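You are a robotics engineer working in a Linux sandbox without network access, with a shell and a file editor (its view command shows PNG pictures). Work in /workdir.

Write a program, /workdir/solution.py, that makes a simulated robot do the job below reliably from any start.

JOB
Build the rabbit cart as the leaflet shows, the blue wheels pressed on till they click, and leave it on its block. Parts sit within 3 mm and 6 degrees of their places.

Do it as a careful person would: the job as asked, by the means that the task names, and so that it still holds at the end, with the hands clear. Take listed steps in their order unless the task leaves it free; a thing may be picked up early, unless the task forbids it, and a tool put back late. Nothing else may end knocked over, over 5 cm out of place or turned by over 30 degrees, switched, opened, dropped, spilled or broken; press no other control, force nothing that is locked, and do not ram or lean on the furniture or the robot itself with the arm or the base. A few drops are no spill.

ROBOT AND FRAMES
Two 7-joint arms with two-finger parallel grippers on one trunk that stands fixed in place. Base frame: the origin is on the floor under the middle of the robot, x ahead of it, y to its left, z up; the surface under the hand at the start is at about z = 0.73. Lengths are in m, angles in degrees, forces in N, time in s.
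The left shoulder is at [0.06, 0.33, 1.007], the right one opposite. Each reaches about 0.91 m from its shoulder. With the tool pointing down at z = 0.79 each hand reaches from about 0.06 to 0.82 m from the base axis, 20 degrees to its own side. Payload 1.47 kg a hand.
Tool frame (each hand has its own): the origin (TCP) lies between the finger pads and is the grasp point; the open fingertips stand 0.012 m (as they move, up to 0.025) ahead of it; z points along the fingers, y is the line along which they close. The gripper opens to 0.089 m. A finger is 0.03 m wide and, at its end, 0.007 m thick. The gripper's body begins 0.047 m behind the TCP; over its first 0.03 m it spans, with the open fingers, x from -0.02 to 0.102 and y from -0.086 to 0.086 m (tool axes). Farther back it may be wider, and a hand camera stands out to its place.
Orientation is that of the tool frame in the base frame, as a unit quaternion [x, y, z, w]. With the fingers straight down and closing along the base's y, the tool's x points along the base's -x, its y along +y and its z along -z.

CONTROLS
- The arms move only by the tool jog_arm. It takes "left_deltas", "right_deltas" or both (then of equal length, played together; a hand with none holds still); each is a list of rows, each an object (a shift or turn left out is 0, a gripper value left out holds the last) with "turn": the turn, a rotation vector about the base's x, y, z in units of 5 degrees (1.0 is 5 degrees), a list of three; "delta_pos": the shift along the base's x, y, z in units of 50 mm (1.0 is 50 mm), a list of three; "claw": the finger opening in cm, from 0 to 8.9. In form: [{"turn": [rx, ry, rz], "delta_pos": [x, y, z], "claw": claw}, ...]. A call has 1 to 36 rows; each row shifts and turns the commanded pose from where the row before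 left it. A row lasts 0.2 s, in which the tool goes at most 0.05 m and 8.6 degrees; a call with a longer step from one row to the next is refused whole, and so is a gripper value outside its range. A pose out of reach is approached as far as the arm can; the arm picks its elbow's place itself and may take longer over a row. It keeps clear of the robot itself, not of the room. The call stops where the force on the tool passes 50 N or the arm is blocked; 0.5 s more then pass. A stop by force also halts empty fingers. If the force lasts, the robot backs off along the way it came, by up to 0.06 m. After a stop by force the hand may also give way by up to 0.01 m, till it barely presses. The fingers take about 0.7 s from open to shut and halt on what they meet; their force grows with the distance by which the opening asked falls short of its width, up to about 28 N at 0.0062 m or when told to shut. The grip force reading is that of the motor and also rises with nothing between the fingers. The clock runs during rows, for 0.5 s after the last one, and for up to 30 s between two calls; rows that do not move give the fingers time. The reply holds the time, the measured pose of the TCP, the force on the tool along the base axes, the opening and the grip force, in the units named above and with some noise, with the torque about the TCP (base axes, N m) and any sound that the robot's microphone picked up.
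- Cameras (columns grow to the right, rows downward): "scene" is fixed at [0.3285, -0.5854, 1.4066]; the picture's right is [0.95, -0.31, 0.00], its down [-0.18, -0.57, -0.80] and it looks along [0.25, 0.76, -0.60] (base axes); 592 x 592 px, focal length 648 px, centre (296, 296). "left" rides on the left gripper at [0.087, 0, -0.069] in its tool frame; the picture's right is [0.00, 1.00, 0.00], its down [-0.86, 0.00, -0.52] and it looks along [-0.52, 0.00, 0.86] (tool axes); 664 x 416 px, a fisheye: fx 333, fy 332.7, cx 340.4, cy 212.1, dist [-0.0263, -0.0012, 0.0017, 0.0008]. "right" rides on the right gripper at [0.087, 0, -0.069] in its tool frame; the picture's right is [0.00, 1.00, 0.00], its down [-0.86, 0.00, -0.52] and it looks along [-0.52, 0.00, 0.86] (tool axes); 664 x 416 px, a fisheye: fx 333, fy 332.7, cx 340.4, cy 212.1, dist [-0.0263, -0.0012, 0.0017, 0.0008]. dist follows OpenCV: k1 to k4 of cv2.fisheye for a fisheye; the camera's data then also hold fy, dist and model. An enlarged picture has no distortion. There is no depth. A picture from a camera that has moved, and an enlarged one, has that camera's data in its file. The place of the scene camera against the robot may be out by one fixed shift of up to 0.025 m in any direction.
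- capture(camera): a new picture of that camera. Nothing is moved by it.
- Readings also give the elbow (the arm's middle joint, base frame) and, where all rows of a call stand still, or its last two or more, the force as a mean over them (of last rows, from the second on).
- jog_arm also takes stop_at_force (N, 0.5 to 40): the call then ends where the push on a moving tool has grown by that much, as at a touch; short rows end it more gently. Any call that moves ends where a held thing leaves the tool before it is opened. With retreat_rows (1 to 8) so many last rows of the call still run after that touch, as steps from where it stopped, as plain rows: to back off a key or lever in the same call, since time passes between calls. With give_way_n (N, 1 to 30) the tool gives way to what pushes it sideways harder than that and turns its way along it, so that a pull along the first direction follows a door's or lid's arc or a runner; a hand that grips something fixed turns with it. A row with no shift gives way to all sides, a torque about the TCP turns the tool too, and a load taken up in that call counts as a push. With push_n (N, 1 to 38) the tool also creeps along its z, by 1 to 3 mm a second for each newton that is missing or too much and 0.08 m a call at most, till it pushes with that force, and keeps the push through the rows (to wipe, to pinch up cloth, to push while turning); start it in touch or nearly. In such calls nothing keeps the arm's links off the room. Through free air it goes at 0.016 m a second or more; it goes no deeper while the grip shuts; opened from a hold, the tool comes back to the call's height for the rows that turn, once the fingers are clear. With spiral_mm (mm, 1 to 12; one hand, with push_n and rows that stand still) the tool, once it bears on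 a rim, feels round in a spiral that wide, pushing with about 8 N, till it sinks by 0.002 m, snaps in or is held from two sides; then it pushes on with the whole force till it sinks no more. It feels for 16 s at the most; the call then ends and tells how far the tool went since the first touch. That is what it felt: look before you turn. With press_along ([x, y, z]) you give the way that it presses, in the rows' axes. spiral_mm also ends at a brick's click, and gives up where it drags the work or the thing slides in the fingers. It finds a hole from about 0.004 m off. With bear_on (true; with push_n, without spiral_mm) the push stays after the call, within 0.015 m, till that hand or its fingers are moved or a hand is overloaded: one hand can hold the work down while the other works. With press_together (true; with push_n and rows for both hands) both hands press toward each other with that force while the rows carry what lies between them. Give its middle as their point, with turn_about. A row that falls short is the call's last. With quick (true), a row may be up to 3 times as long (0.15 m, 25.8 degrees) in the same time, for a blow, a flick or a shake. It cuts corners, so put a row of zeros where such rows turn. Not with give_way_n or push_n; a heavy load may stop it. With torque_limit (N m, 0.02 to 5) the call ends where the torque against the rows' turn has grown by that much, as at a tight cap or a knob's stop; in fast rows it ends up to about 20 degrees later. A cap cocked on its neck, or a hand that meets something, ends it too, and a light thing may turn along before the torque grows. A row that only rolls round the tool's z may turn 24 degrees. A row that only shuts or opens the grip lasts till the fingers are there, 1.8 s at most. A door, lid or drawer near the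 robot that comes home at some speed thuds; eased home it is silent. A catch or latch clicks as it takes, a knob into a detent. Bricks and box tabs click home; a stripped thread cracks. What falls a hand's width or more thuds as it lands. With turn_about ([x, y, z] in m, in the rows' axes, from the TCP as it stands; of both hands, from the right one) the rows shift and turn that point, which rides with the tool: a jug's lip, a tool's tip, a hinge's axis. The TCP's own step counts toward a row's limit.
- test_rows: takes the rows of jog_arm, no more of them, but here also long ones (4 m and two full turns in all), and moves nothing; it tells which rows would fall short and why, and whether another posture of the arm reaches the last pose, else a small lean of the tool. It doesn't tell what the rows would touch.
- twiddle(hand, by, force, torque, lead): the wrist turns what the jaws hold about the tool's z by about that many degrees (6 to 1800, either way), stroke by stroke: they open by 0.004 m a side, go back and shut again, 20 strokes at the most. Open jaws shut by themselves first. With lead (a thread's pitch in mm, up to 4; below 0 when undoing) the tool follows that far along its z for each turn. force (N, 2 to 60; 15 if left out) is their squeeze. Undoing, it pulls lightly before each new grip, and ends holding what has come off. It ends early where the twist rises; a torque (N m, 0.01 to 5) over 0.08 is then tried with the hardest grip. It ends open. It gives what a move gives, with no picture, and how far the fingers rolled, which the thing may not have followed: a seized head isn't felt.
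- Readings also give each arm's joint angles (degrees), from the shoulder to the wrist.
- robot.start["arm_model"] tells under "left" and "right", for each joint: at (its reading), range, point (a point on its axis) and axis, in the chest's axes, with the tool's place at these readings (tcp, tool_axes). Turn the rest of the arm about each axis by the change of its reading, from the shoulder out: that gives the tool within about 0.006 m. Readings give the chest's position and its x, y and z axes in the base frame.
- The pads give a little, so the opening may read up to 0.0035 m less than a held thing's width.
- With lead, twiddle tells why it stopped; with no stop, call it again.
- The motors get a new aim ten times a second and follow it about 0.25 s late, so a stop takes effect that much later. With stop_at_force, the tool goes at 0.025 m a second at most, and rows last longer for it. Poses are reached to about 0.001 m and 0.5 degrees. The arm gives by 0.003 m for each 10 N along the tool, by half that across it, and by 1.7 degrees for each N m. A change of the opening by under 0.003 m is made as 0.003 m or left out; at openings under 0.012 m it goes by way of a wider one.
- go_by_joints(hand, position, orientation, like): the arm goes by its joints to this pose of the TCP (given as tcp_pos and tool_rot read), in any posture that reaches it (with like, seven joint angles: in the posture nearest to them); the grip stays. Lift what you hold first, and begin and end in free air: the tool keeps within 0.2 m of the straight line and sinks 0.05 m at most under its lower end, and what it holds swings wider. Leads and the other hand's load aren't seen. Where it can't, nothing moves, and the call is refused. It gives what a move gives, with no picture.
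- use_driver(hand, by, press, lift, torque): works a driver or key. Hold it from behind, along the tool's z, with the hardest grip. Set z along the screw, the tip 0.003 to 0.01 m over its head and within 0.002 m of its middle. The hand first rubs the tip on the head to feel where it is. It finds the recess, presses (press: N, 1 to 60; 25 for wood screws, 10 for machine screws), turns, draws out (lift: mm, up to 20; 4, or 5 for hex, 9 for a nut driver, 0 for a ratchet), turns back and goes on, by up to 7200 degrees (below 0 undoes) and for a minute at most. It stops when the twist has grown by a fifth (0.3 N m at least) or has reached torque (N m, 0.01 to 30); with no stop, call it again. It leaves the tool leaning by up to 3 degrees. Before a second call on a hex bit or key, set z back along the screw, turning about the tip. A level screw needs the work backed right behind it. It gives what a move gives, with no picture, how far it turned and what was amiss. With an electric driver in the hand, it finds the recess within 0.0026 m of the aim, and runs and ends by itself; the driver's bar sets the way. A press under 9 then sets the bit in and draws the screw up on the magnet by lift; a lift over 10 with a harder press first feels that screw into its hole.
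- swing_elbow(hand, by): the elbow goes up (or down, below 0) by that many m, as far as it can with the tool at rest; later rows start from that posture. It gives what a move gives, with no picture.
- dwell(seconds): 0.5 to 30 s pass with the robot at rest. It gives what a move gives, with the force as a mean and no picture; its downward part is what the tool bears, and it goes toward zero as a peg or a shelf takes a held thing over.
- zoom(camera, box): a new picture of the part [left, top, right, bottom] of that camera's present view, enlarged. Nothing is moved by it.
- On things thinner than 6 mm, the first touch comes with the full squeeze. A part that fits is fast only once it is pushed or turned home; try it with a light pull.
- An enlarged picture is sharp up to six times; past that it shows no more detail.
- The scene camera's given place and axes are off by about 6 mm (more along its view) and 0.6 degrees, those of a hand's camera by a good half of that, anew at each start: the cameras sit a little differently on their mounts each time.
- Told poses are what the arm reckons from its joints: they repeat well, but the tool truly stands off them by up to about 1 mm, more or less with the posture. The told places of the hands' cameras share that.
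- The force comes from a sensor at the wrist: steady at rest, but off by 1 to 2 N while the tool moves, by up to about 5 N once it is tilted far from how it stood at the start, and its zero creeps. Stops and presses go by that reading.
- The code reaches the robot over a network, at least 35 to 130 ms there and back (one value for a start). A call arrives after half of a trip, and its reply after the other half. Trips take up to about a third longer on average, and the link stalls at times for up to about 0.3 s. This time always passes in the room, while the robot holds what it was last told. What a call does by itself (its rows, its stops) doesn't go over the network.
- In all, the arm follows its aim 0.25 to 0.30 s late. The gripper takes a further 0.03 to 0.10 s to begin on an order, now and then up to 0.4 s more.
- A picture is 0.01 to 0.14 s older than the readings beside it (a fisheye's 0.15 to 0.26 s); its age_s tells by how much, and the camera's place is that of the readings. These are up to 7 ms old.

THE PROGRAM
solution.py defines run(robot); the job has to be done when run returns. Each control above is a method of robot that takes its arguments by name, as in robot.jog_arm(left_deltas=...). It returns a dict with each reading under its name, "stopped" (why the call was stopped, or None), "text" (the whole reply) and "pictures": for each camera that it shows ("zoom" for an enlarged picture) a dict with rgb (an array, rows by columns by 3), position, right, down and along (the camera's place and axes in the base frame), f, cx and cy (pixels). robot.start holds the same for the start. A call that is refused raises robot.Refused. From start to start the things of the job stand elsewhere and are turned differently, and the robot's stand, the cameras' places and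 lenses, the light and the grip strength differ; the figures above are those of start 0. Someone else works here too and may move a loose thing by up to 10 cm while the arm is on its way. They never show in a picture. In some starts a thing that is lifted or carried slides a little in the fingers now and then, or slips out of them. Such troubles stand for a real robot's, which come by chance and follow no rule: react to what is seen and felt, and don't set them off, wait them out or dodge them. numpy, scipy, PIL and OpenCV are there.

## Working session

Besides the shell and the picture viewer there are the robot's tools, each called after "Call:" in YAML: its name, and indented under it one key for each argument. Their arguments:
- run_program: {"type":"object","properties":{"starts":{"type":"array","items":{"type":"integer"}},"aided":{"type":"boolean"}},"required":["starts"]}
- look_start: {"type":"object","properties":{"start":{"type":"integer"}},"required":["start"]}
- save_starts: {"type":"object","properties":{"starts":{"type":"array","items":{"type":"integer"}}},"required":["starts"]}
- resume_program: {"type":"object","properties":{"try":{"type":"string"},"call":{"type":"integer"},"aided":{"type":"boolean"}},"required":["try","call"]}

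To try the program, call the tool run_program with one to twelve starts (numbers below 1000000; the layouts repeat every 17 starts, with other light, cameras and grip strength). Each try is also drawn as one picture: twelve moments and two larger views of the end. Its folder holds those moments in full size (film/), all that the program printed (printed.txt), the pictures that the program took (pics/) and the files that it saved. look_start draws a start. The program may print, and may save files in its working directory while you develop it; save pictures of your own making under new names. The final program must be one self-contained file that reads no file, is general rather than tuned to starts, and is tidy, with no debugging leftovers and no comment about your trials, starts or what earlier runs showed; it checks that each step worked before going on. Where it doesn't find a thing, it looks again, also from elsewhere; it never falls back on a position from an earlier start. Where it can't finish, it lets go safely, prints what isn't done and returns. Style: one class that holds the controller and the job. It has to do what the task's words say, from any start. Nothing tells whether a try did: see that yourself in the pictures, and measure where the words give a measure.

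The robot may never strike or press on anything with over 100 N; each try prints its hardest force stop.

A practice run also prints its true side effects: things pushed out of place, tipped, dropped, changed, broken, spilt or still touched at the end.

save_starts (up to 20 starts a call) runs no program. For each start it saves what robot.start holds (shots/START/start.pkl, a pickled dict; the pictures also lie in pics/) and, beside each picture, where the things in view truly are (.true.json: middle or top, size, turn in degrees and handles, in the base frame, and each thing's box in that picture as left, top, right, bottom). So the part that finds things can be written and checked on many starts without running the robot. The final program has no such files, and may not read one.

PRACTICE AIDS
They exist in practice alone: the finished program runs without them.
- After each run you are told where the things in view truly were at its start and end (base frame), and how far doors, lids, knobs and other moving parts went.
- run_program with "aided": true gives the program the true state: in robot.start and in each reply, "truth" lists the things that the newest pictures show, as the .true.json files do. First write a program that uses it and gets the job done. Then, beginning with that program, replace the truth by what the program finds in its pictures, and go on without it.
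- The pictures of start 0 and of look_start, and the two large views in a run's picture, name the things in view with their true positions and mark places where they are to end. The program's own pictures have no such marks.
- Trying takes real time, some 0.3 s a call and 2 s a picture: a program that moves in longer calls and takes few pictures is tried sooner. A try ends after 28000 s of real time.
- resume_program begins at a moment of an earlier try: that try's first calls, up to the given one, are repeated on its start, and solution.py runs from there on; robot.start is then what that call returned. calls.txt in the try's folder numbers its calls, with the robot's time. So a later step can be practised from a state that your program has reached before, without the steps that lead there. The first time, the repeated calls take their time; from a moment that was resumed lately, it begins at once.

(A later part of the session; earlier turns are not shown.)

```bash
cd /workdir; ls; wc -l src/*; cat mk.sh
```

```text
dev
mk.sh
pics
runs
shots
show_truth.py
solution.py
src
start0
  250 src/1_geometry.py
  330 src/2_vision.py
  176 src/3_plans.py
  838 src/4_job.py
 1594 total
#!/bin/bash
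# mk.sh          -> final solution.py ; mk.sh dev [extra.py] -> with logging wrapper
cd /workdir
cat src/*.py > solution.py
if [ "$1" = dev ]; then cat dev/wrap.py $2 >> solution.py; fi
python -c "import solution" && rm -f log.txt
```

```bash
cd /workdir; cat src/4_job.py
```

```text
# ---------------------------------------------------------------- controller and job

SIDE = {"left": 1, "right": -1}
OTHER = {"left": "right", "right": "left"}
REST_JOINTS = {"left": [-15, 35, 0, 85, -40, 70, 90], "right": [15, 35, 0, 85, 40, 70, -90]}
BOARD_HEIGHT = 0.75
NARROW = 14
WIDE = 0.4
SPRING_BACK = 0.7 * MM
DROOP = 5
WORST_COST = 45
ATTEMPTS = 14
REPEATS = 4

# Wide views of the left hand (the right one's mirror them): heading, lean, position, centre and size of the view.
OUTLOOKS = [(-90, 50, (-0.05, 0.33, 0.18), (0, 0.08), 0.6), (-90, 18, (-0.04, 0.23, 0.2), (0, 0.14), 0.46)]
FURTHER_OUTLOOKS = [(-90, 0, (-0.03, 0.35, 0.24), (0, 0.3), 0.55), (-20, 20, (-0.17, 0.14, 0.22), (0.02, 0.1), 0.5),
                    (-90, 25, (-0.15, 0.15, 0.22), (-0.08, 0.02), 0.45), (-90, 30, (0.08, 0.2, 0.2), (0.08, 0.04), 0.45)]


class CartBuilder:
    """Drives the two arms and builds the cart. A step that goes wrong raises RuntimeError and is tried again."""

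    def __init__(self, robot):
        self.robot = robot
        self.state = dict(robot.start)
        self.to_board = {hand: frame(origin=(0, 0, -BOARD_HEIGHT)) for hand in HANDS}
        self.mount = {hand: np.eye(4) for hand in HANDS}
        self.cast = {hand: np.zeros(2) for hand in HANDS}
        self.lens = {}
        for hand in HANDS:
            picture = robot.start["pictures"][hand]
            self.lens[hand] = Record(camera=inverse(self.told(hand)) @ camera_of(picture), f=picture["f"],
                                     middle=np.array([picture["cx"], picture["cy"]]),
                                     size=np.array(picture["rgb"].shape[1::-1]))
        self.fixtures = [thing("board", np.eye(4)), thing("leaflet", np.eye(4))]
        self.parts = []
        self.body = self.block = self.held = None
        self.clicked = set()

    # ------------------------------------------------------------ readings

    def call(self, control, **arguments):
        reply = getattr(self.robot, control)(**arguments)
        self.state.update(reply)
        self.carry()
        if self.held and (self.width(self.held.hand) < self.held.width - 4
                          or "left the tool" in (reply["stopped"] or "")):
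            kind, self.held = self.held.part.kind, None
            raise RuntimeError(f"the {kind} slipped out of the fingers")
        return reply

    def carry(self):
        if self.held:
            self.held.part.pose = self.tool(self.held.hand) @ self.held.grip

    def told(self, hand):
        return frame(Rotation.from_quat(self.state[f"{hand}_tool_rot"]).as_matrix(), self.state[f"{hand}_tcp_pos"])

    def tool(self, hand):
        return self.to_board[hand] @ self.told(hand)

    def width(self, hand):
        return self.state[f"{hand}_width"] / MM

    def force(self, hand):
        return self.to_board[hand][:3, :3] @ self.state[f"{hand}_force"]

    def shoulder(self, hand):
        return mapped(self.to_board[hand], np.add(self.state["chest position"], (0.06, 0.33 * SIDE[hand], 0)))

    def bearing(self, hand):
        x, y, _ = -self.shoulder(hand)
        return np.degrees(np.arctan2(y, x))

    def things(self, without=None):
        return [item for item in self.fixtures + self.parts if item is not without]

    def obstacles(self, without=None):
        return skin_of(self.things(without))

    # ------------------------------------------------------------ moves

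    def row(self, hand, shift, rotation=(0, 0, 0)):
        to_base = self.to_board[hand][:3, :3].T
        return {"delta_pos": (to_base @ shift / 0.05).tolist(), "turn": (to_base @ rotation / 5).tolist()}

    def rows(self, hand, waypoints, step, degrees):
        poses = [self.tool(hand)]
        for waypoint in waypoints:
            poses += between(poses[-1], waypoint, self.bearing(hand), step, degrees)
        return [self.row(hand, b[:3, 3] - a[:3, 3], turn_between(a, b)) for a, b in zip(poses, poses[1:])]

    def move(self, hand, *waypoints, step=0.03, **options):
        """Goes through poses in straight lines; tells whether it got through without a stop."""
        rows = self.rows(hand, waypoints, step, 7) + [{}, {}]
        return not any(self.call("jog_arm", **{f"{hand}_deltas": rows[k:k + 36]}, **options)["stopped"]
                       for k in range(0, len(rows), 36))

    def feel(self, hand, goal, force=4):
        """Goes slowly, and stops at a touch."""
        return self.move(hand, goal, step=4 * MM, stop_at_force=force)

    def settle(self, hand, goal, tip=(0, 0, 0), tolerance=0.6):
        """Corrects the pose till a point of the tool is within `tolerance` mm of where the goal has it.

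        The arm's aim moves in steps of about a millimetre, so smaller errors are taken up by turning.
        """
        for _ in range(8):
            tool = self.tool(hand)
            rotation = turn_between(tool, goal)
            rotation *= abs(rotation) > 0.9
            lever = tool[:3, :3] @ tip
            shift = mapped(goal, tip) - mapped(tool, tip) - np.cross(np.radians(rotation), lever)
            miss = shift * (abs(shift) / MM > tolerance)
            if not rotation.any() and not miss.any():
                return
            if np.linalg.norm(shift) > 0.03 or np.linalg.norm(rotation) > 8:
                raise RuntimeError(f"the {hand} hand did not get where it was sent")
            if not rotation.any() and abs(miss).max() < 0.7 * MM and np.linalg.norm(lever) > 0.04:
                shift, rotation = np.zeros(3), np.degrees(np.cross(lever, miss)) / (lever @ lever)
            self.call("jog_arm", **{f"{hand}_deltas": [self.row(hand, shift, rotation), {}, {}]})

    def claw(self, hand, width):
        self.call("jog_arm", **{f"{hand}_deltas": [{"claw": width / 10}, {}]})

    def reaches(self, hand, pose):
        """Whether the arm can follow to a pose from above, and a little beyond it."""
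        beyond = shifted(pose, 0.02 * unit(pose[:3, 3] - self.shoulder(hand)))
        rows = self.rows(hand, [shifted(pose, 0.07 * Z), pose, beyond], 0.2, 30)
        return "fall short" not in self.robot.test_rows(**{f"{hand}_deltas": rows})["text"]

    def travel(self, hand, goal):
        """Goes up, across and down to a pose, as low as keeps the hand and its load clear of everything."""
        load = self.held if self.held and self.held.hand == hand else None
        points, start = self.obstacles(load and load.part), self.tool(hand)

        def clear(pose):
            for sag in np.linspace(0, FITTING[load.part.kind].sag * MM, 3) if load else ():
                hull, carried = SHAPES[load.part.kind].hull, shifted(pose @ load.grip, -sag * Z)
                if mapped(carried, hull.corners)[:, 2].min() < 5 * MM or touches([hull], carried, points, 0.012):
                    return False
            return hand_fits(pose, self.width(hand), points, 0.01)

        for level in np.arange(0, 0.24, 0.015):
            up, over = (shifted(pose, Z * max(level - pose[2, 3], 0)) for pose in (start, goal))
            if clear(up) and all(map(clear, between(up, over, self.bearing(hand), 0.015, 8)[::-1])):
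                break
        lowered = over[2, 3] > goal[2, 3]
        if not (self.move(hand, up, over) and (not lowered or self.feel(hand, goal, 5))):
            raise RuntimeError(f"the {hand} hand met something on its way")
        if np.linalg.norm(self.tool(hand)[:3, 3] - goal[:3, 3]) > 3 * MM:
            self.settle(hand, goal)

    def take_posture(self, hand, pose):
        told = inverse(self.to_board[hand]) @ pose
        self.call("go_by_joints", hand=hand, position=told[:3, 3].tolist(), like=REST_JOINTS[hand],
                  orientation=Rotation.from_matrix(told[:3, :3]).as_quat().tolist())

    def park(self, hand):
        """Takes a hand to its end of the board, from where it overlooks the mat."""
        pose = frame(tool_axes(-90 * SIDE[hand], 50), (-0.05, 0.33 * SIDE[hand], 0.18))
        if np.linalg.norm(self.tool(hand)[:3, 3] - pose[:3, 3]) > 0.02:
            try:
                self.travel(hand, pose)
            except RuntimeError:
                self.move(hand, shifted(self.tool(hand), 0.05 * Z))
            self.take_posture(hand, pose)
        if abs(self.width(hand) - NARROW) > 3:
            self.claw(hand, NARROW)

    # ------------------------------------------------------------ seeing

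    def photograph(self, hand, pixel, half):
        lens, tool = self.lens[hand], self.tool(hand)
        half = np.minimum(half, lens.size / 2)
        pixel = np.clip(pixel, half, lens.size - half)
        picture = self.robot.zoom(camera=hand, box=[int(v) for v in (*(pixel - half), *(pixel + half))])
        picture = picture["pictures"]["zoom"]
        in_tool = self.mount[hand] @ inverse(self.told(hand)) @ camera_of(picture)
        view = make_view(picture, tool @ in_tool, self.cast[hand])
        view.in_tool, self.cast[hand] = in_tool, view.cast
        view.hands = [Record(pieces=hand_pieces(round(self.width(name))), pose=self.tool(name)) for name in HANDS]
        return view

    def look(self, hand, centre, size, doubt=1.0):
        """An enlarged picture of the space round a point; the mat's grid tells where the hand truly is."""
        lens = self.lens[hand]
        local = mapped(inverse(self.tool(hand) @ lens.camera), centre)
        view = self.photograph(hand, lens.middle + lens.f * np.radians(angle_between(local, Z)) * unit(local[:2]),
                               lens.f * np.arctan(size / 2 / np.linalg.norm(local)))
        if size > WIDE:
            fit_camera(view, board_sightings, [0.016, 0.008, 0.004, 0.002], 3 * MM * doubt, 0.15 * doubt)
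        view.located = fit_camera(view, grid_sightings, [3 * MM, 2 * MM, MM], doubt * MM, 0.15 * doubt)
        drift = (view.camera @ inverse(view.in_tool) - self.tool(hand))[:3, 3]
        self.to_board[hand] = shifted(self.to_board[hand], drift)
        view.hands[HANDS.index(hand)].pose = self.tool(hand)
        self.carry()
        return view

    def find_board(self, hand):
        """Sets the board's frame from the mat's outline in the hand's whole field of view."""
        lens = self.lens[hand]
        view = self.photograph(hand, lens.middle, lens.size)
        mask = cv2.morphologyEx(np.uint8(view.likeness["mat"] > 0.5), cv2.MORPH_OPEN, np.ones((5, 5), np.uint8))
        _, labels, stats, _ = cv2.connectedComponentsWithStats(mask)
        if len(stats) < 2:
            return False
        directions = rays(view, np.argwhere(labels == 1 + stats[1:, cv2.CC_STAT_AREA].argmax())[:, ::-1])
        points = view.camera[:3, 3] - directions * (view.camera[2, 3] / directions[:, 2:])
        (x, y), (across, along), angle = cv2.minAreaRect(np.float32(points[:, :2]))
        angle = (angle + 90 * (across > along) + 90) % 180 - 90
        view.camera = inverse(frame(turn(Z, angle), (x, y, 0))) @ view.camera
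        view.hands = [Record(pieces=view.hands[HANDS.index(hand)].pieces, pose=view.camera @ inverse(view.in_tool))]
        if not fit_camera(view, board_sightings, [0.03, 0.015, 0.008, 0.004, 0.002], 0.02, 1):
            return False
        self.align(hand, view.camera @ inverse(view.in_tool))
        return True

    def align(self, hand, tool):
        """Sets the board's frame, which is level, from where the tool is seen in it."""
        rotation = turn(Z, turn_between(self.told(hand), tool)[2])
        self.to_board[hand] = frame(rotation, tool[:3, 3] - rotation @ self.told(hand)[:3, 3])

    def calibrate(self, hand):
        """Works out how the camera sits on the hand from a picture that shows the fingers before the grid."""
        self.claw(hand, 40)
        for lean, x in ((45, 0.02), (35, 0.05), (52, 0.0)):
            self.move(hand, frame(tool_axes(-90 * SIDE[hand], lean), (x, 0.15 * SIDE[hand], 0.14)))
            self.look(hand, (0, 0.06 * SIDE[hand], 0), 0.45, 2.5)
            view = self.look(hand, mapped(self.tool(hand), 0.01 * Z), 0.1, 2.5)
            view.hands = []
            fingers = finger_pieces(self.width(hand))
            starts = [Record(pieces=fingers, pose=shifted(self.tool(hand), depth * view.camera[:3, 2]))
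                      for depth in (0, 0.008, 0.016)]
            pose, agreement, _ = max((fit_thing(start, [view], self.fixtures, 10 * MM, 8 * MM, 0.3)
                                      for start in starts), key=lambda fit: fit[1])
            if view.located and agreement > 0.52:
                self.align(hand, pose)
                self.mount[hand] = inverse(self.tool(hand)) @ view.camera @ inverse(view.in_tool)
                return
        raise RuntimeError(f"the {hand} camera does not show its fingers clearly")

    def set_up(self):
        """Brings the arms into their working posture, finds the board and calibrates the cameras."""
        for hand in sorted(HANDS, key=lambda name: SIDE[name] * self.told(name)[1, 3]):
            self.take_posture(hand, self.to_board[hand] @ frame(tool_axes(-90 * SIDE[hand], 40),
                                                                (0.5, 0.3 * SIDE[hand], 1.0)))
            self.claw(hand, NARROW)
        for hand in HANDS:
            for shift in ((0.05, 0, 0.06), (0.05, -0.08 * SIDE[hand], 0.03), (-0.1, 0.12 * SIDE[hand], 0.03), None):
                if self.find_board(hand):
                    break
                if shift is None:
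                    raise RuntimeError("the board is not in sight")
                self.move(hand, shifted(self.tool(hand), shift))
        for hand in HANDS:
            self.park(OTHER[hand])
            self.calibrate(hand)

    def overlook(self, hand, outlooks):
        """Wide pictures of the board from a hand, which then goes back to its end of it."""
        side, views = SIDE[hand], []
        for heading, lean, (x, y, z), (centre_x, centre_y), size in outlooks:
            self.move(hand, frame(tool_axes(heading * side, lean), (x, y * side, z)))
            views.append(self.look(hand, (centre_x, centre_y * side, 0), size))
        self.park(hand)
        return [view for view in views if view.located]

    def refit(self, part, views, reaches=(2, 6), hidden_will_do=False):
        """Updates a part's pose from pictures; tells whether they show it about where it was."""
        held = self.holds(part)
        axes = self.tool(self.held.hand)[:3, :3] if held else np.eye(3)
        shift, tilt = np.array([(1, 0.15, 1), (0.2, 1, 0.2)] if held else np.ones((2, 3)))
        fits = []
        for reach in reaches:
            expected = shift * reach * MM / 2, tilt * reach, axes
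            fits.append(fit_thing(part, views, self.things(part), reach * MM, *expected))
            if fits[-1][1] > convincing(part.kind) + 0.2:
                break
        pose, agreement, tried = max(fits, key=lambda fit: fit[1])
        if agreement < convincing(part.kind) or tried < 30:
            return hidden_will_do and fits[0][2] < 30
        self.put(part, pose)
        return True

    def holds(self, part):
        return self.held is not None and self.held.part is part
< truncated lines 291-527 >
...self.tool(hand), self.held.width)
        if shift.any():
            self.feel(hand, shifted(self.tool(hand), shift), 3)
        if not self.move(hand, shifted(self.tool(hand), 0.035 * Z), step=0.01):
            raise RuntimeError(f"the {part.kind} is caught")

    def let_go(self):
        hand, width, self.held = self.held.hand, self.held.width, None
        self.claw(hand, min(width + 9, 89))
        self.move(hand, shifted(self.tool(hand), 0.05 * Z), step=0.012)

    def set_down(self, pose):
        hand, part = self.held.hand, self.held.part
        self.travel(hand, shifted(self.tool_for(pose), 0.015 * Z))
        self.watch([hand], part, middle(part), 0.16)
        self.move(hand, shifted(self.tool_for(pose), 0.01 * Z))
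        self.feel(hand, self.tool_for(pose), 3)
        self.let_go()

    def put_aside(self):
        """Lays the held part on a free piece of the mat, unless it has entered its place."""
        hand, part = self.held.hand, self.held.part
        if not self.on_cart(part):
            points = self.obstacles(part)
            self.held.axes = self.tool(hand)[:3, :3]
            for pose in self.free_poses(hand, part, [part.pose[:3, :3]]):
                if hand_fits(self.tool_for(pose), self.held.width + 9, points, MM):
                    return self.set_down(pose)
        return self.let_go()

    def line_up(self, place, hands, gap, bias):
        """Moves and looks in turns till the held part stands in line, `gap` mm before its place."""
        hand, part = self.held.hand, self.held.part
        for turns in range(5):
            pose = shifted(before(self.target(place), place, gap), bias)
            miss = (mapped(pose, TIP[part.kind]) - mapped(part.pose, TIP[part.kind])) / MM
            if (abs(miss) < np.add(place.play, 0.1 * turns)).all() and offset_from(part, pose).angle < 1.8:
                return
            goal = self.tool_for(pose)
            if not self.feel(hand, goal):
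                return
            self.settle(hand, goal, mapped(self.held.grip, TIP[part.kind]), place.play)
            self.watch_entry(place, hands)

    def watch_entry(self, place, hands):
        part = self.held.part
        if part.kind == "wheel":
            self.watch_axle(place)
        self.watch(hands, part, (2 * middle(part) + mapped(self.target(place), SHAPES[part.kind].centre)) / 3, 0.2)

    def watch_axle(self, place):
        axle = self.axle_at(place)
        self.watch(["left"], axle, mapped(axle.pose, 0.015 * Z), 0.2)

    def feel_for_slot(self, place):
        """Lets the rabbit's tab, which has little play, circle on the deck under a light push till it sinks."""
        hand = self.held.hand
        if offset_from(self.held.part, self.target(place)).gap > place.slack:
            self.call("jog_arm", **{f"{hand}_deltas": [{}, {}]}, push_n=4, spiral_mm=3, press_along=[0, 0, -1])

    def insert(self, place, hands):
        """Guides the held part into its place stage by stage, and backs off where it does not go in."""
        hand, part = self.held.hand, self.held.part
        if self.entered(part, place):
            self.watch_entry(place, hands)
            gap = offset_from(part, self.target(place)).gap
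            stages = place.stages[sum(stage > gap for stage in place.stages[1:-1]):]
        else:
            self.lift()
            self.travel(hand, shifted(self.tool_for(before(self.target(place), place, place.stages[0])), 0.014 * Z))
            self.watch_entry(place, hands)
            stages = place.stages[1:]
        stage = misses = 0
        while stage + 1 < len(stages):
            pose = self.target(place)
            way = pose[:3, :3] @ WAY_IN[part.kind]
            last = self.tool_for(before(pose, place, stages[-1] + place.slack))
            if not hand_fits(last, self.held.width, self.obstacles(part), -0.5 * MM):
                raise RuntimeError(f"the {part.kind} has slid too far in the fingers")
            sideways = ((0, 0), (0, 1), (0, -1), (1, 0), (-1, 0), (0, 2), (0, -2))[misses]
            self.line_up(place, hands, stages[stage], pose[:3, :2] @ sideways * 1.5 * place.play * MM)
            gap = offset_from(part, self.target(place)).gap
            free = self.feel(hand, shifted(self.tool(hand), (gap - stages[stage + 1]) * MM * way), 3)
            if part.kind == "rabbit" and not free:
                self.feel_for_slot(place)
            self.watch_entry(place, hands)
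            if offset_from(part, self.target(place)).gap < stages[stage + 1] + place.slack:
                stage += 1
                continue
            misses += 1
            gap = offset_from(part, pose).gap
            self.move(hand, shifted(self.tool(hand), min(gap - stages[stage], -3) * MM * way), step=4 * MM)
            if misses == 7:
                raise RuntimeError(f"the {part.kind} does not go in")
            self.watch_entry(place, hands)
        self.let_go()

    # ------------------------------------------------------------ pressing a wheel on

    def touch_cap(self, hand, place, wheel):
        """Sets the shut fingertips against a wheel's cap; gives the point of them that touches.

        An axle is pushed on till its wheel has the right distance from the body.
        """
        way, lean = self.body.pose[:3, 1] * -SIDE[hand], 45
        nose = np.array([15.2, 0, finger_reach(0) + 0.2]) * MM
        self.claw(hand, 0)

        def pose(gap, pitch):
            axes = self.body.pose[:3, :3] @ turn(Y, -pitch) @ tool_axes(-90 * SIDE[hand], lean)
            hub = self.seat(place)[:3, 3]
            return frame(axes, hub + ((wheel.pose[:3, 3] - hub) @ way - 6 * MM - gap) * way - axes @ nose)

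        pitch = next((pitch for pitch in (0, 10, 20, 30) if self.reaches(hand, pose(0, pitch))), 30)
        self.travel(hand, pose(0.02, pitch))
        self.watch([hand], wheel, wheel.pose[:3, 3] + 0.02 * way, 0.2)
        if wheel.kind == "wheel" and not self.on_axle(wheel, place):
            raise RuntimeError("the wheel has come off its axle")
        spare = (self.body.pose[:3, 3] - wheel.pose[:3, 3]) @ way - WHEEL_TRACK / 2
        self.move(hand, pose(5 * MM, pitch), step=0.01)
        self.settle(hand, pose(5 * MM, pitch), nose)
        self.feel(hand, pose(-spare * (wheel.kind == "axle"), pitch), 3)
        return nose

    def on_axle(self, wheel, place):
        offset = offset_from(wheel, self.target(place))
        return offset.gap < 7.5 and offset.miss < 3 and offset.angle < 25

    def press(self, nose, shifts, most):
        """Squeezes an axle and its blue wheel between both hands' fingertips; tells whether it clicked.

        The arms bend under the load, so each step also steers the fingertips, which are to end `shifts` away.
        The push stops growing when a hand is pushed aside or anything but the other hand bears it.
        """
        way = {hand: self.body.pose[:3, 1] * -SIDE[hand] for hand in HANDS}
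        goal = {hand: mapped(self.tool(hand), nose) + shifts[hand] + SPRING_BACK * self.to_board[hand][:3, 0]
                for hand in HANDS}
        zero = {hand: self.force(hand) for hand in HANDS}

        def error(hand):
            return goal[hand] - mapped(self.tool(hand), nose)

        def load(hand):
            return zero[hand] - self.force(hand)

        def step(push):
            rows = {}
            for hand in HANDS:
                advance = (np.clip(0.6 * (push - load(hand) @ way[hand]), -4, 2.5) * MM
                           + 0.35 * (error(OTHER[hand]) - error(hand)) @ way[hand])
                rows[f"{hand}_deltas"] = [self.row(hand, 0.7 * error(hand) + advance * way[hand]), {}, {}]
            return self.call("jog_arm", **rows)

        def amiss():
            return (np.linalg.norm(sum(map(load, HANDS))) > 5
                    or max(np.linalg.norm(np.cross(load(hand), way[hand])) for hand in HANDS) > 4.5
                    or sum(error(hand) @ way[hand] for hand in HANDS) < -6 * MM)

        for push in range(2, most + 1, 2):
            reply = step(push)
            clicked = "snap" in reply.get("heard", "")
            if clicked or reply["stopped"] or amiss():
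                break
        for push in [*range(int(min(load(hand) @ way[hand] for hand in HANDS)) - 2, 3, -3), 3, 3, 3, 2]:
            step(push)
        self.call("jog_arm", **{f"{hand}_deltas": [self.row(hand, -4 * MM * way[hand])] * 4 + [{}] for hand in HANDS})
        return clicked

    # ------------------------------------------------------------ the job

    def candidates(self, place):
        """The parts that may go into a place: one that has entered it, else one that lies about, else any."""
        taken = [self.occupant(other) for other in PLACES[:PLACES.index(place)] if other.kind == place.kind]
        loose = [part for part in self.of_kind(place.kind) if not any(part is other for other in taken)]
        if not loose:
            raise RuntimeError(f"no {place.kind} is in sight")
        holders = [item.pose[:2, 3] for item in self.fixtures if item.kind == f"{place.kind} holder"]
        astray = [part for part in loose if all(np.linalg.norm(part.pose[:2, 3] - spot) > 0.02 for spot in holders)]
        return [part for part in loose if self.entered(part, place)] or astray or loose

    def choose(self, place):
        """A plan that brings a part into its place; a part that lies awkwardly is first laid down better."""
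        parts = self.candidates(place)
        for _ in range(4):
            plan = self.direct_plan(place, parts)
            if plan:
                return plan
            for hand in HANDS:
                self.park(hand)
            plan = next(filter(None, (self.detour_plan(place, part) for part in parts)), None)
            if not plan:
                break
            self.pick(plan)
            self.lift()
            self.set_down(plan.goal)
            self.watch([plan.hand], plan.part, middle(plan.part), 0.2)
            self.park(plan.hand)
        raise RuntimeError(f"the {place.kind} lies where it cannot be gripped")

    def stand_by(self, hand):
        """Takes a hand to where its camera looks across the deck."""
        side = SIDE[hand]
        self.travel(hand, frame(tool_axes(-90 * side, 60), self.block[:3, 3] + (-0.03, 0.16 * side, 0.11)))

    def fit_part(self, place):
        """Puts a part in; for those that go in from above, the other hand's camera helps."""
        plan = self.choose(place)
        other, hands = OTHER[plan.hand], [plan.hand] if place.kind == "axle" else HANDS
        if other in hands and not self.trespass(plan.hand, np.array([plan.tool, plan.last])).any():
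            self.stand_by(other)
        else:
            self.park(other)
        self.pick(plan)
        self.insert(place, hands)
        self.watch(hands, plan.part, middle(plan.part), 0.2)

    def mount_wheel(self, place):
        """Backs the axle with the left hand, slides a blue wheel on with the right, and presses it home.

        A wheel that is home already is only held lightly. Either way the cart ends in the middle of its block.
        """
        axle, wheel, plan = self.axle_at(place), self.occupant(place), None
        most = 4 if self.done(place) else 32
        if wheel is None or not self.on_axle(wheel, place):
            plan = self.choose(place)
            wheel = plan.part
        self.touch_cap("left", place, axle)
        self.watch_axle(place)
        if plan:
            self.pick(plan)
            self.insert(place, ["right"])
            wheel.pose = turned(wheel.pose, turn(self.body.pose[:3, 0], DROOP), wheel.pose[:3, 3])
        nose = self.touch_cap("right", place, wheel)
        along, across = self.body.pose[:3, :2].T
        shifts, ends = {}, {}
        for hand, part in (("left", axle), ("right", wheel)):
            seat = frame(turn(X, 90 * SIDE[hand]), place.pose[:3, 3] * (1, -SIDE[hand], 1))
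            ends[hand] = self.block @ seat
            shifts[hand] = ((ends[hand] - self.body.pose @ seat)[:3, 3] @ along * along
                            + (ends[hand] - part.pose)[:3, 3] @ across * across)
        if self.press(nose, shifts, most):
            self.clicked.add(place.name)
        self.put(self.body, self.block)
        for hand, part in (("left", axle), ("right", wheel)):
            part.pose = ends[hand]
            self.watch([hand], part, part.pose[:3, 3] - 0.02 * SIDE[hand] * across, 0.2)
        self.stand_by("left")

    def done(self, place):
        if self.block is None:
            return False
        if place.kind == "body":
            return (abs(self.body_shift()) < (2, 3, 3)).all()
        part = self.occupant(place)
        if part is None:
            return False
        offset = offset_from(part, self.target(place))
        if place.kind == "axle":
            return offset.gap < 7
        if place.kind == "wheel":
            return offset.gap < (1.6 if place.name in self.clicked else 0.3)
        return np.hypot(offset.gap, offset.miss) < 2.7 and offset.angle < 5.5

    def undone(self):
        return [place for place in PLACES if not self.done(place)]

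    def make_safe(self):
        """Empties the hands and takes them clear of the cart."""
        with suppress(RuntimeError, self.robot.Refused):
            if self.held:
                self.put_aside()
        with suppress(RuntimeError, self.robot.Refused):
            if self.held:
                self.let_go()
        for hand in HANDS:
            with suppress(RuntimeError, self.robot.Refused):
                self.park(hand)

    def build(self):
        """Works through the leaflet; after a mishap, and at the end, the whole board is looked over again."""
        self.set_up()
        troubles = Counter()
        for _ in range(ATTEMPTS):
            try:
                self.make_safe()
                self.survey()
                if not self.undone():
                    return
                for _ in PLACES:
                    for place in self.undone()[:1]:
                        if place.kind in ("wheel", "body"):
                            self.mount_wheel(place if place.kind == "wheel" else FRONT_WHEEL)
                        else:
                            self.fit_part(place)
                        if not self.done(place):
                            raise RuntimeError(f"{place.name} is not in place yet")
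            except (RuntimeError, self.robot.Refused) as trouble:
                print(f"Mishap: {trouble}.")
                troubles[str(trouble)] += 1
                if troubles[str(trouble)] == REPEATS:
                    break
        self.make_safe()


def run(robot):
    builder = CartBuilder(robot)
    try:
        builder.build()
    except (RuntimeError, robot.Refused) as trouble:
        print(f"Stopped: {trouble}.")
    missing = [place.name for place in builder.undone()]
    print("Not done: " + ", ".join(missing) + "." if missing else "The rabbit cart is built.")
```

```bash
cd /workdir; sed -n 288,530p src/4_job.py
```

```text
    def holds(self, part):
        return self.held is not None and self.held.part is part

    def put(self, part, pose):
        """Notes a part's new pose; what is on the body goes along with it."""
        if part is self.body:
            for rider in [other for other in self.parts if self.on_cart(other) and not self.holds(other)]:
                rider.pose = pose @ inverse(part.pose) @ rider.pose
        part.pose = pose
        if self.holds(part):
            self.held.grip = inverse(self.tool(self.held.hand)) @ pose
            self.carry()

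    def survey(self):
        """Brings the list of parts up to date; for those not found it looks again from elsewhere.

        Loose parts are searched for first, as they may hide those on the cart.
        """
        views = [view for hand in HANDS for view in self.overlook(hand, OUTLOOKS)]
        doubtful = sorted((part for part in self.parts if not self.refit(part, views)), key=self.on_cart)
        for part in doubtful:
            if not self.refit(part, views):
                self.parts = [other for other in self.parts if other is not part]
                self.search_parts(views)
        if not (len(self.parts) == len(PLACES) if doubtful else self.search_parts(views)):
            self.search_parts(views + [view for hand in HANDS for view in self.overlook(hand, FURTHER_OUTLOOKS)])
        if not self.of_kind("body"):
            raise RuntimeError("the body is not in sight")
        self.body = self.of_kind("body")[0]
        if self.block is None:
            self.block = holder_of(self.body)[0].pose
        if (abs(self.body_shift()) > (15, 3, 3)).any():
            raise RuntimeError("the body has come off its block")

    def body_shift(self):
        """How far the body stands from the middle of its block, in mm."""
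        return mapped(inverse(self.block), self.body.pose[:3, 3]) / MM

    def search_parts(self, views):
        """Searches the pictures for the parts that are missing from the list; tells whether it is full."""
        for kind in MARKS:
            while len(self.of_kind(kind)) < sum(place.kind == kind for place in PLACES):
                pose = search(kind, views, self.things())
                if pose is None:
                    break
                self.parts.append(thing(kind, pose))
                self.fixtures += holder_of(self.parts[-1]) if self.block is None else []
        return len(self.parts) == len(PLACES)

    def of_kind(self, kind):
        return [part for part in self.parts if part.kind == kind]

    def watch(self, hands, part, centre, size):
        """Looks at a part and at the body from some hands."""
        views = [self.look(hand, centre, size) for hand in hands]
        if np.linalg.norm(middle(self.body) - centre) < 0.12:
            if not self.refit(self.body, views, (3, 10), hidden_will_do=True):
                raise RuntimeError("the body is not where it was expected")
        if not self.refit(part, views, hidden_will_do=self.holds(part)):
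            pose = search(part.kind, views, self.things(part), near=part.pose)
            if pose is None:
                raise RuntimeError(f"the {part.kind} is not where it was expected")
            self.put(part, pose)

    # ------------------------------------------------------------ planning

    def seat(self, place):
        """Where the leaflet has a place, as the body stands now."""
        return self.body.pose @ place.pose

    def target(self, place):
        """Where a part is to go: to its seat, though a blue wheel goes as far as its axle takes it."""
        pose = self.seat(place)
        if place.kind == "wheel":
            way = pose[:3, 2]
            pose = shifted(pose, way * ((self.axle_at(place).pose[:3, 3] - pose[:3, 3]) @ way - WHEEL_TRACK))
        return pose

    def axle_at(self, place):
        hole = mapped(self.body.pose, place.pose[:3, 3] * (1, 0, 1))
        return min(self.of_kind("axle"), key=lambda axle: np.linalg.norm(middle(axle) - hole))

    def entered(self, part, place):
        if part.kind != place.kind or part.kind == "body" or part.kind == "wheel" and not self.of_kind("axle"):
            return False
        offset = offset_from(part, self.target(place))
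        return -8 < offset.gap < place.entry - 1 and offset.miss < 6 and offset.angle < 25

    def on_cart(self, part):
        return any(self.entered(part, place) for place in PLACES)

    def occupant(self, place):
        return next((part for part in self.parts if self.entered(part, place)), None)

    def trespass(self, hand, tools):
        """How far a hand, or its wrist, goes into the other hand's room."""
        sideways = (np.array([tools[..., 1, 3], wrist_of(tools)[..., 1]]) - self.block[1, 3]) * SIDE[hand]
        return np.maximum(-sideways.min(0) - 0.04, 0)

    def stance(self, hand, part, pose, picking, style=None):
        """What each grasp costs, in each roll, for picking a part up at a pose or for putting it there.

        A style is given for fitting the part; the other hand helps with that and needs its room.
        """
        options, turns = grasps(part.kind), rolls(part.kind, pose)
        tools = turns[None] @ np.array([grasp.pose for grasp in options])[:, None]
        tips = np.einsum("rij,gkj->grki", turns[:, :3, :3], [grasp.tips for grasp in options]) + pose[:3, 3]
        x, y, z = np.moveaxis(tools[..., :3, :3], -1, 0)
        facing, lean = turn(Z, self.bearing(hand))[:, 0], np.degrees(np.arccos(np.clip(-z[..., 2], -1, 1)))
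        forward, trespass = unit(x + z * x[..., 2:]) @ facing, self.trespass(hand, tools)
        costs = (np.maximum(lean - 40, 0) / 12 + np.maximum(-forward - 0.3, 0) * 4 + (x[..., 2] < -0.1)
                 + np.maximum(-z @ facing - 0.2, 0) * 5 + trespass * 30)
        if picking:
            costs += abs(y[..., 2]) * 8 + [[grasp.dislike] for grasp in options]
            costs += np.linalg.norm(pose[:2, 3] - self.block[:2, 3])
        if style is not None:
            style = self.block[:3, :3] @ tool_axes(style[0] * SIDE[hand], style[1])
            alike = (np.einsum("grij,ij->gr", tools[..., :3, :3], style) - 1) / 2
            costs += (0.005 if picking else 0.07) * np.degrees(np.arccos(np.clip(alike, 0.5, 1)))
            costs[trespass > 0.02] = np.inf
        possible = ((lean < 72) & (forward > -0.9) & (tips[..., 2] > ground(tips)).all(-1)
                    & within_reach(self.shoulder(hand), tools))
        return Record(hand=hand, part=part, pose=pose, turns=turns, picking=picking, checked=set(), reached={},
                      costs=np.where(possible, costs, np.inf))

    def usable(self, stance, grasp, roll, others):
        """Whether the hand can come down to a grasp, shut or open there, and go up again."""
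        tool, own = stance.turns[roll] @ grasp.pose, skin_of([thing(stance.part.kind, stance.pose)])
        opening = grasp.opening if stance.picking else grasp.width + 8
        if not (all(hand_fits(shifted(tool, lift * Z), opening, points, 0.8 * MM)
                    for lift in (0, 0.008, 0.016, 0.028, 0.04, 0.06) for points in (own, others))
                and hand_fits(tool, grasp.width, others, 0.5 * MM) and hand_fits(tool, grasp.width + 3, own, 0)):
            return False
        if (grasp.key, roll) not in stance.reached:
            stance.reached[grasp.key, roll] = len(stance.reached) < 40 and self.reaches(stance.hand, tool)
        return stance.reached[grasp.key, roll]

    def plan(self, start, end):
        """The best grasp that suits two stances, or None; grasps are checked only when their turn comes."""
        options, others = grasps(start.part.kind), self.obstacles(start.part)
        while True:
            totals = start.costs.min(1) + end.costs.min(1)
            g = totals.argmin()
            if totals[g] > WORST_COST:
                return None
            for stance in (start, end):
                roll = stance.costs[g].argmin()
                if (g, roll) not in stance.checked and not self.usable(stance, options[g], roll, others):
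                    stance.costs[g, roll] = np.inf
                    break
                stance.checked.add((g, roll))
            else:
                tool, last = (stance.turns[stance.costs[g].argmin()] @ options[g].pose for stance in (start, end))
                return Record(part=start.part, hand=start.hand, grasp=options[g], cost=totals[g], goal=end.pose,
                              tool=tool, last=last)

    def first_leg(self, routes):
        """The plan that begins the cheapest route that can be taken; a route's legs are pairs of stances."""
        def least_cost(route):
            return sum((start.costs.min(1) + end.costs.min(1)).min() for start, end in route)

        best, lowest = None, WORST_COST
        for route in sorted(routes, key=least_cost):
            if least_cost(route) < lowest:
                plans = list(takewhile(bool, (self.plan(*leg) for leg in route)))
                if len(plans) == len(route) and least_cost(route) < lowest:
                    best, lowest = plans[0], least_cost(route)
        return best

    def free_poses(self, hand, part, rotations):
        """Ways to lay a part on roomy pieces of the mat, those near a hand first."""
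        points = skin_of(self.things(part)[1:])
        spots = np.array(list(product(np.arange(-0.1, 0.09, 0.015), np.arange(-0.21, 0.22, 0.015))))
        room = cKDTree(points[:, :2]).query(spots)[0]
        chosen = []
        for k in np.argsort(0.1 * np.linalg.norm(spots - self.shoulder(hand)[:2], axis=1) - np.minimum(room, 0.065)):
            if room[k] > 0.035 and all(np.linalg.norm(spots[k] - spot) > 0.07 for spot in chosen):
                chosen.append(spots[k])
        poses = [resting(part.kind, rotation, spot) for spot in chosen[:4] for rotation in rotations]
        return [pose for pose in poses if not touches([SHAPES[part.kind].hull], pose, points, 8 * MM)]

    def fitting_stances(self, place, part):
        """For each hand that may do it, the stance in which a part is put into its place."""
        goal = before(self.seat(place), place, place.stages[-1])
        return {hand: self.stance(hand, part, goal, False, place.style) for hand in place.hands}

    def direct_plan(self, place, parts):
        return self.first_leg([[(self.stance(hand, part, part.pose, True, place.style), end)] for part in parts
                               for hand, end in self.fitting_stances(place, part).items()])

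    def detour_plan(self, place, part):
        """A plan that lays a part down so that it can then be fitted, or else just takes it into the open."""
        starts = [self.stance(hand, part, part.pose, True) for hand in HANDS]
        routes, rests = [], [turn(Z, yaw) @ rest for rest in RESTS[part.kind] for yaw in (0, 90, 180, 270)]
        for hand, end in self.fitting_stances(place, part).items():
            for pose in self.free_poses(hand, part, rests):
                fitting = self.stance(hand, part, pose, True, place.style), end
                routes += [[(start, self.stance(start.hand, part, pose, False)), fitting] for start in starts]
        return self.first_leg(routes) or self.first_leg(
            [[(start, self.stance(start.hand, part, pose, False))] for start in starts
             for pose in self.free_poses(start.hand, part, [part.pose[:3, :3]])
             if np.linalg.norm(pose[:3, 3] - part.pose[:3, 3]) > 0.04])

    # ------------------------------------------------------------ handling

    def pick(self, plan):
        """Takes hold of a part, after another look at it from close by."""
        hand, part, grasp = plan.hand, plan.part, plan.grasp
        self.claw(hand, grasp.opening)
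        planned = thing(part.kind, part.pose)
        self.travel(hand, shifted(plan.tool, 0.045 * Z))
        self.watch([hand], part, middle(part), 0.17)
        rotation = (swing(planned.pose[:3, 2], part.pose[:3, 2]) if part.kind in ROUND
                    else part.pose[:3, :3] @ planned.pose[:3, :3].T)
        moved = middle(part) - middle(planned)
        if np.linalg.norm(moved) > 8 * MM or np.trace(rotation) < 1 + 2 * np.cos(np.radians(10)):
            raise RuntimeError(f"the {part.kind} has moved")
        pivot = plan.tool[:3, 3]
        tool = shifted(plan.tool, middle(part) + rotation @ (pivot - middle(planned)) - pivot)
        self.move(hand, shifted(tool, 0.04 * Z))
        if not self.feel(hand, tool, 5) and self.tool(hand)[2, 3] > tool[2, 3] + 2 * MM:
            raise RuntimeError(f"the fingers met something above the {part.kind}")
        self.settle(hand, tool)
        self.claw(hand, 0)
        if not -4.5 < self.width(hand) - grasp.width < 3.5:
            self.claw(hand, grasp.opening)
            raise RuntimeError(f"the fingers did not close on the {part.kind} as planned")
        self.held = Record(hand=hand, part=part, grip=inverse(self.tool(hand)) @ part.pose, width=self.width(hand),
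                           axes=plan.last[:3, :3])

    def tool_for(self, pose):
        """The tool pose that brings the held part to a pose; a round part keeps its planned roll."""
        rotation = self.held.axes @ self.held.grip[:3, :3]
        rotation = swing(rotation[:, 2], pose[:3, 2]) @ rotation if self.held.part.kind in ROUND else pose[:3, :3]
        return frame(rotation, pose[:3, 3]) @ inverse(self.held.grip)

    def lift(self):
        hand, part = self.held.hand, self.held.part
        shift = way_out(part, self.things(part), self.tool(hand), self.held.width)
        if shift.any():
            self.feel(hand, shifted(self.tool(hand), shift), 3)
        if not self.move(hand, shifted(self.tool(hand), 0.035 * Z), step=0.01):
```

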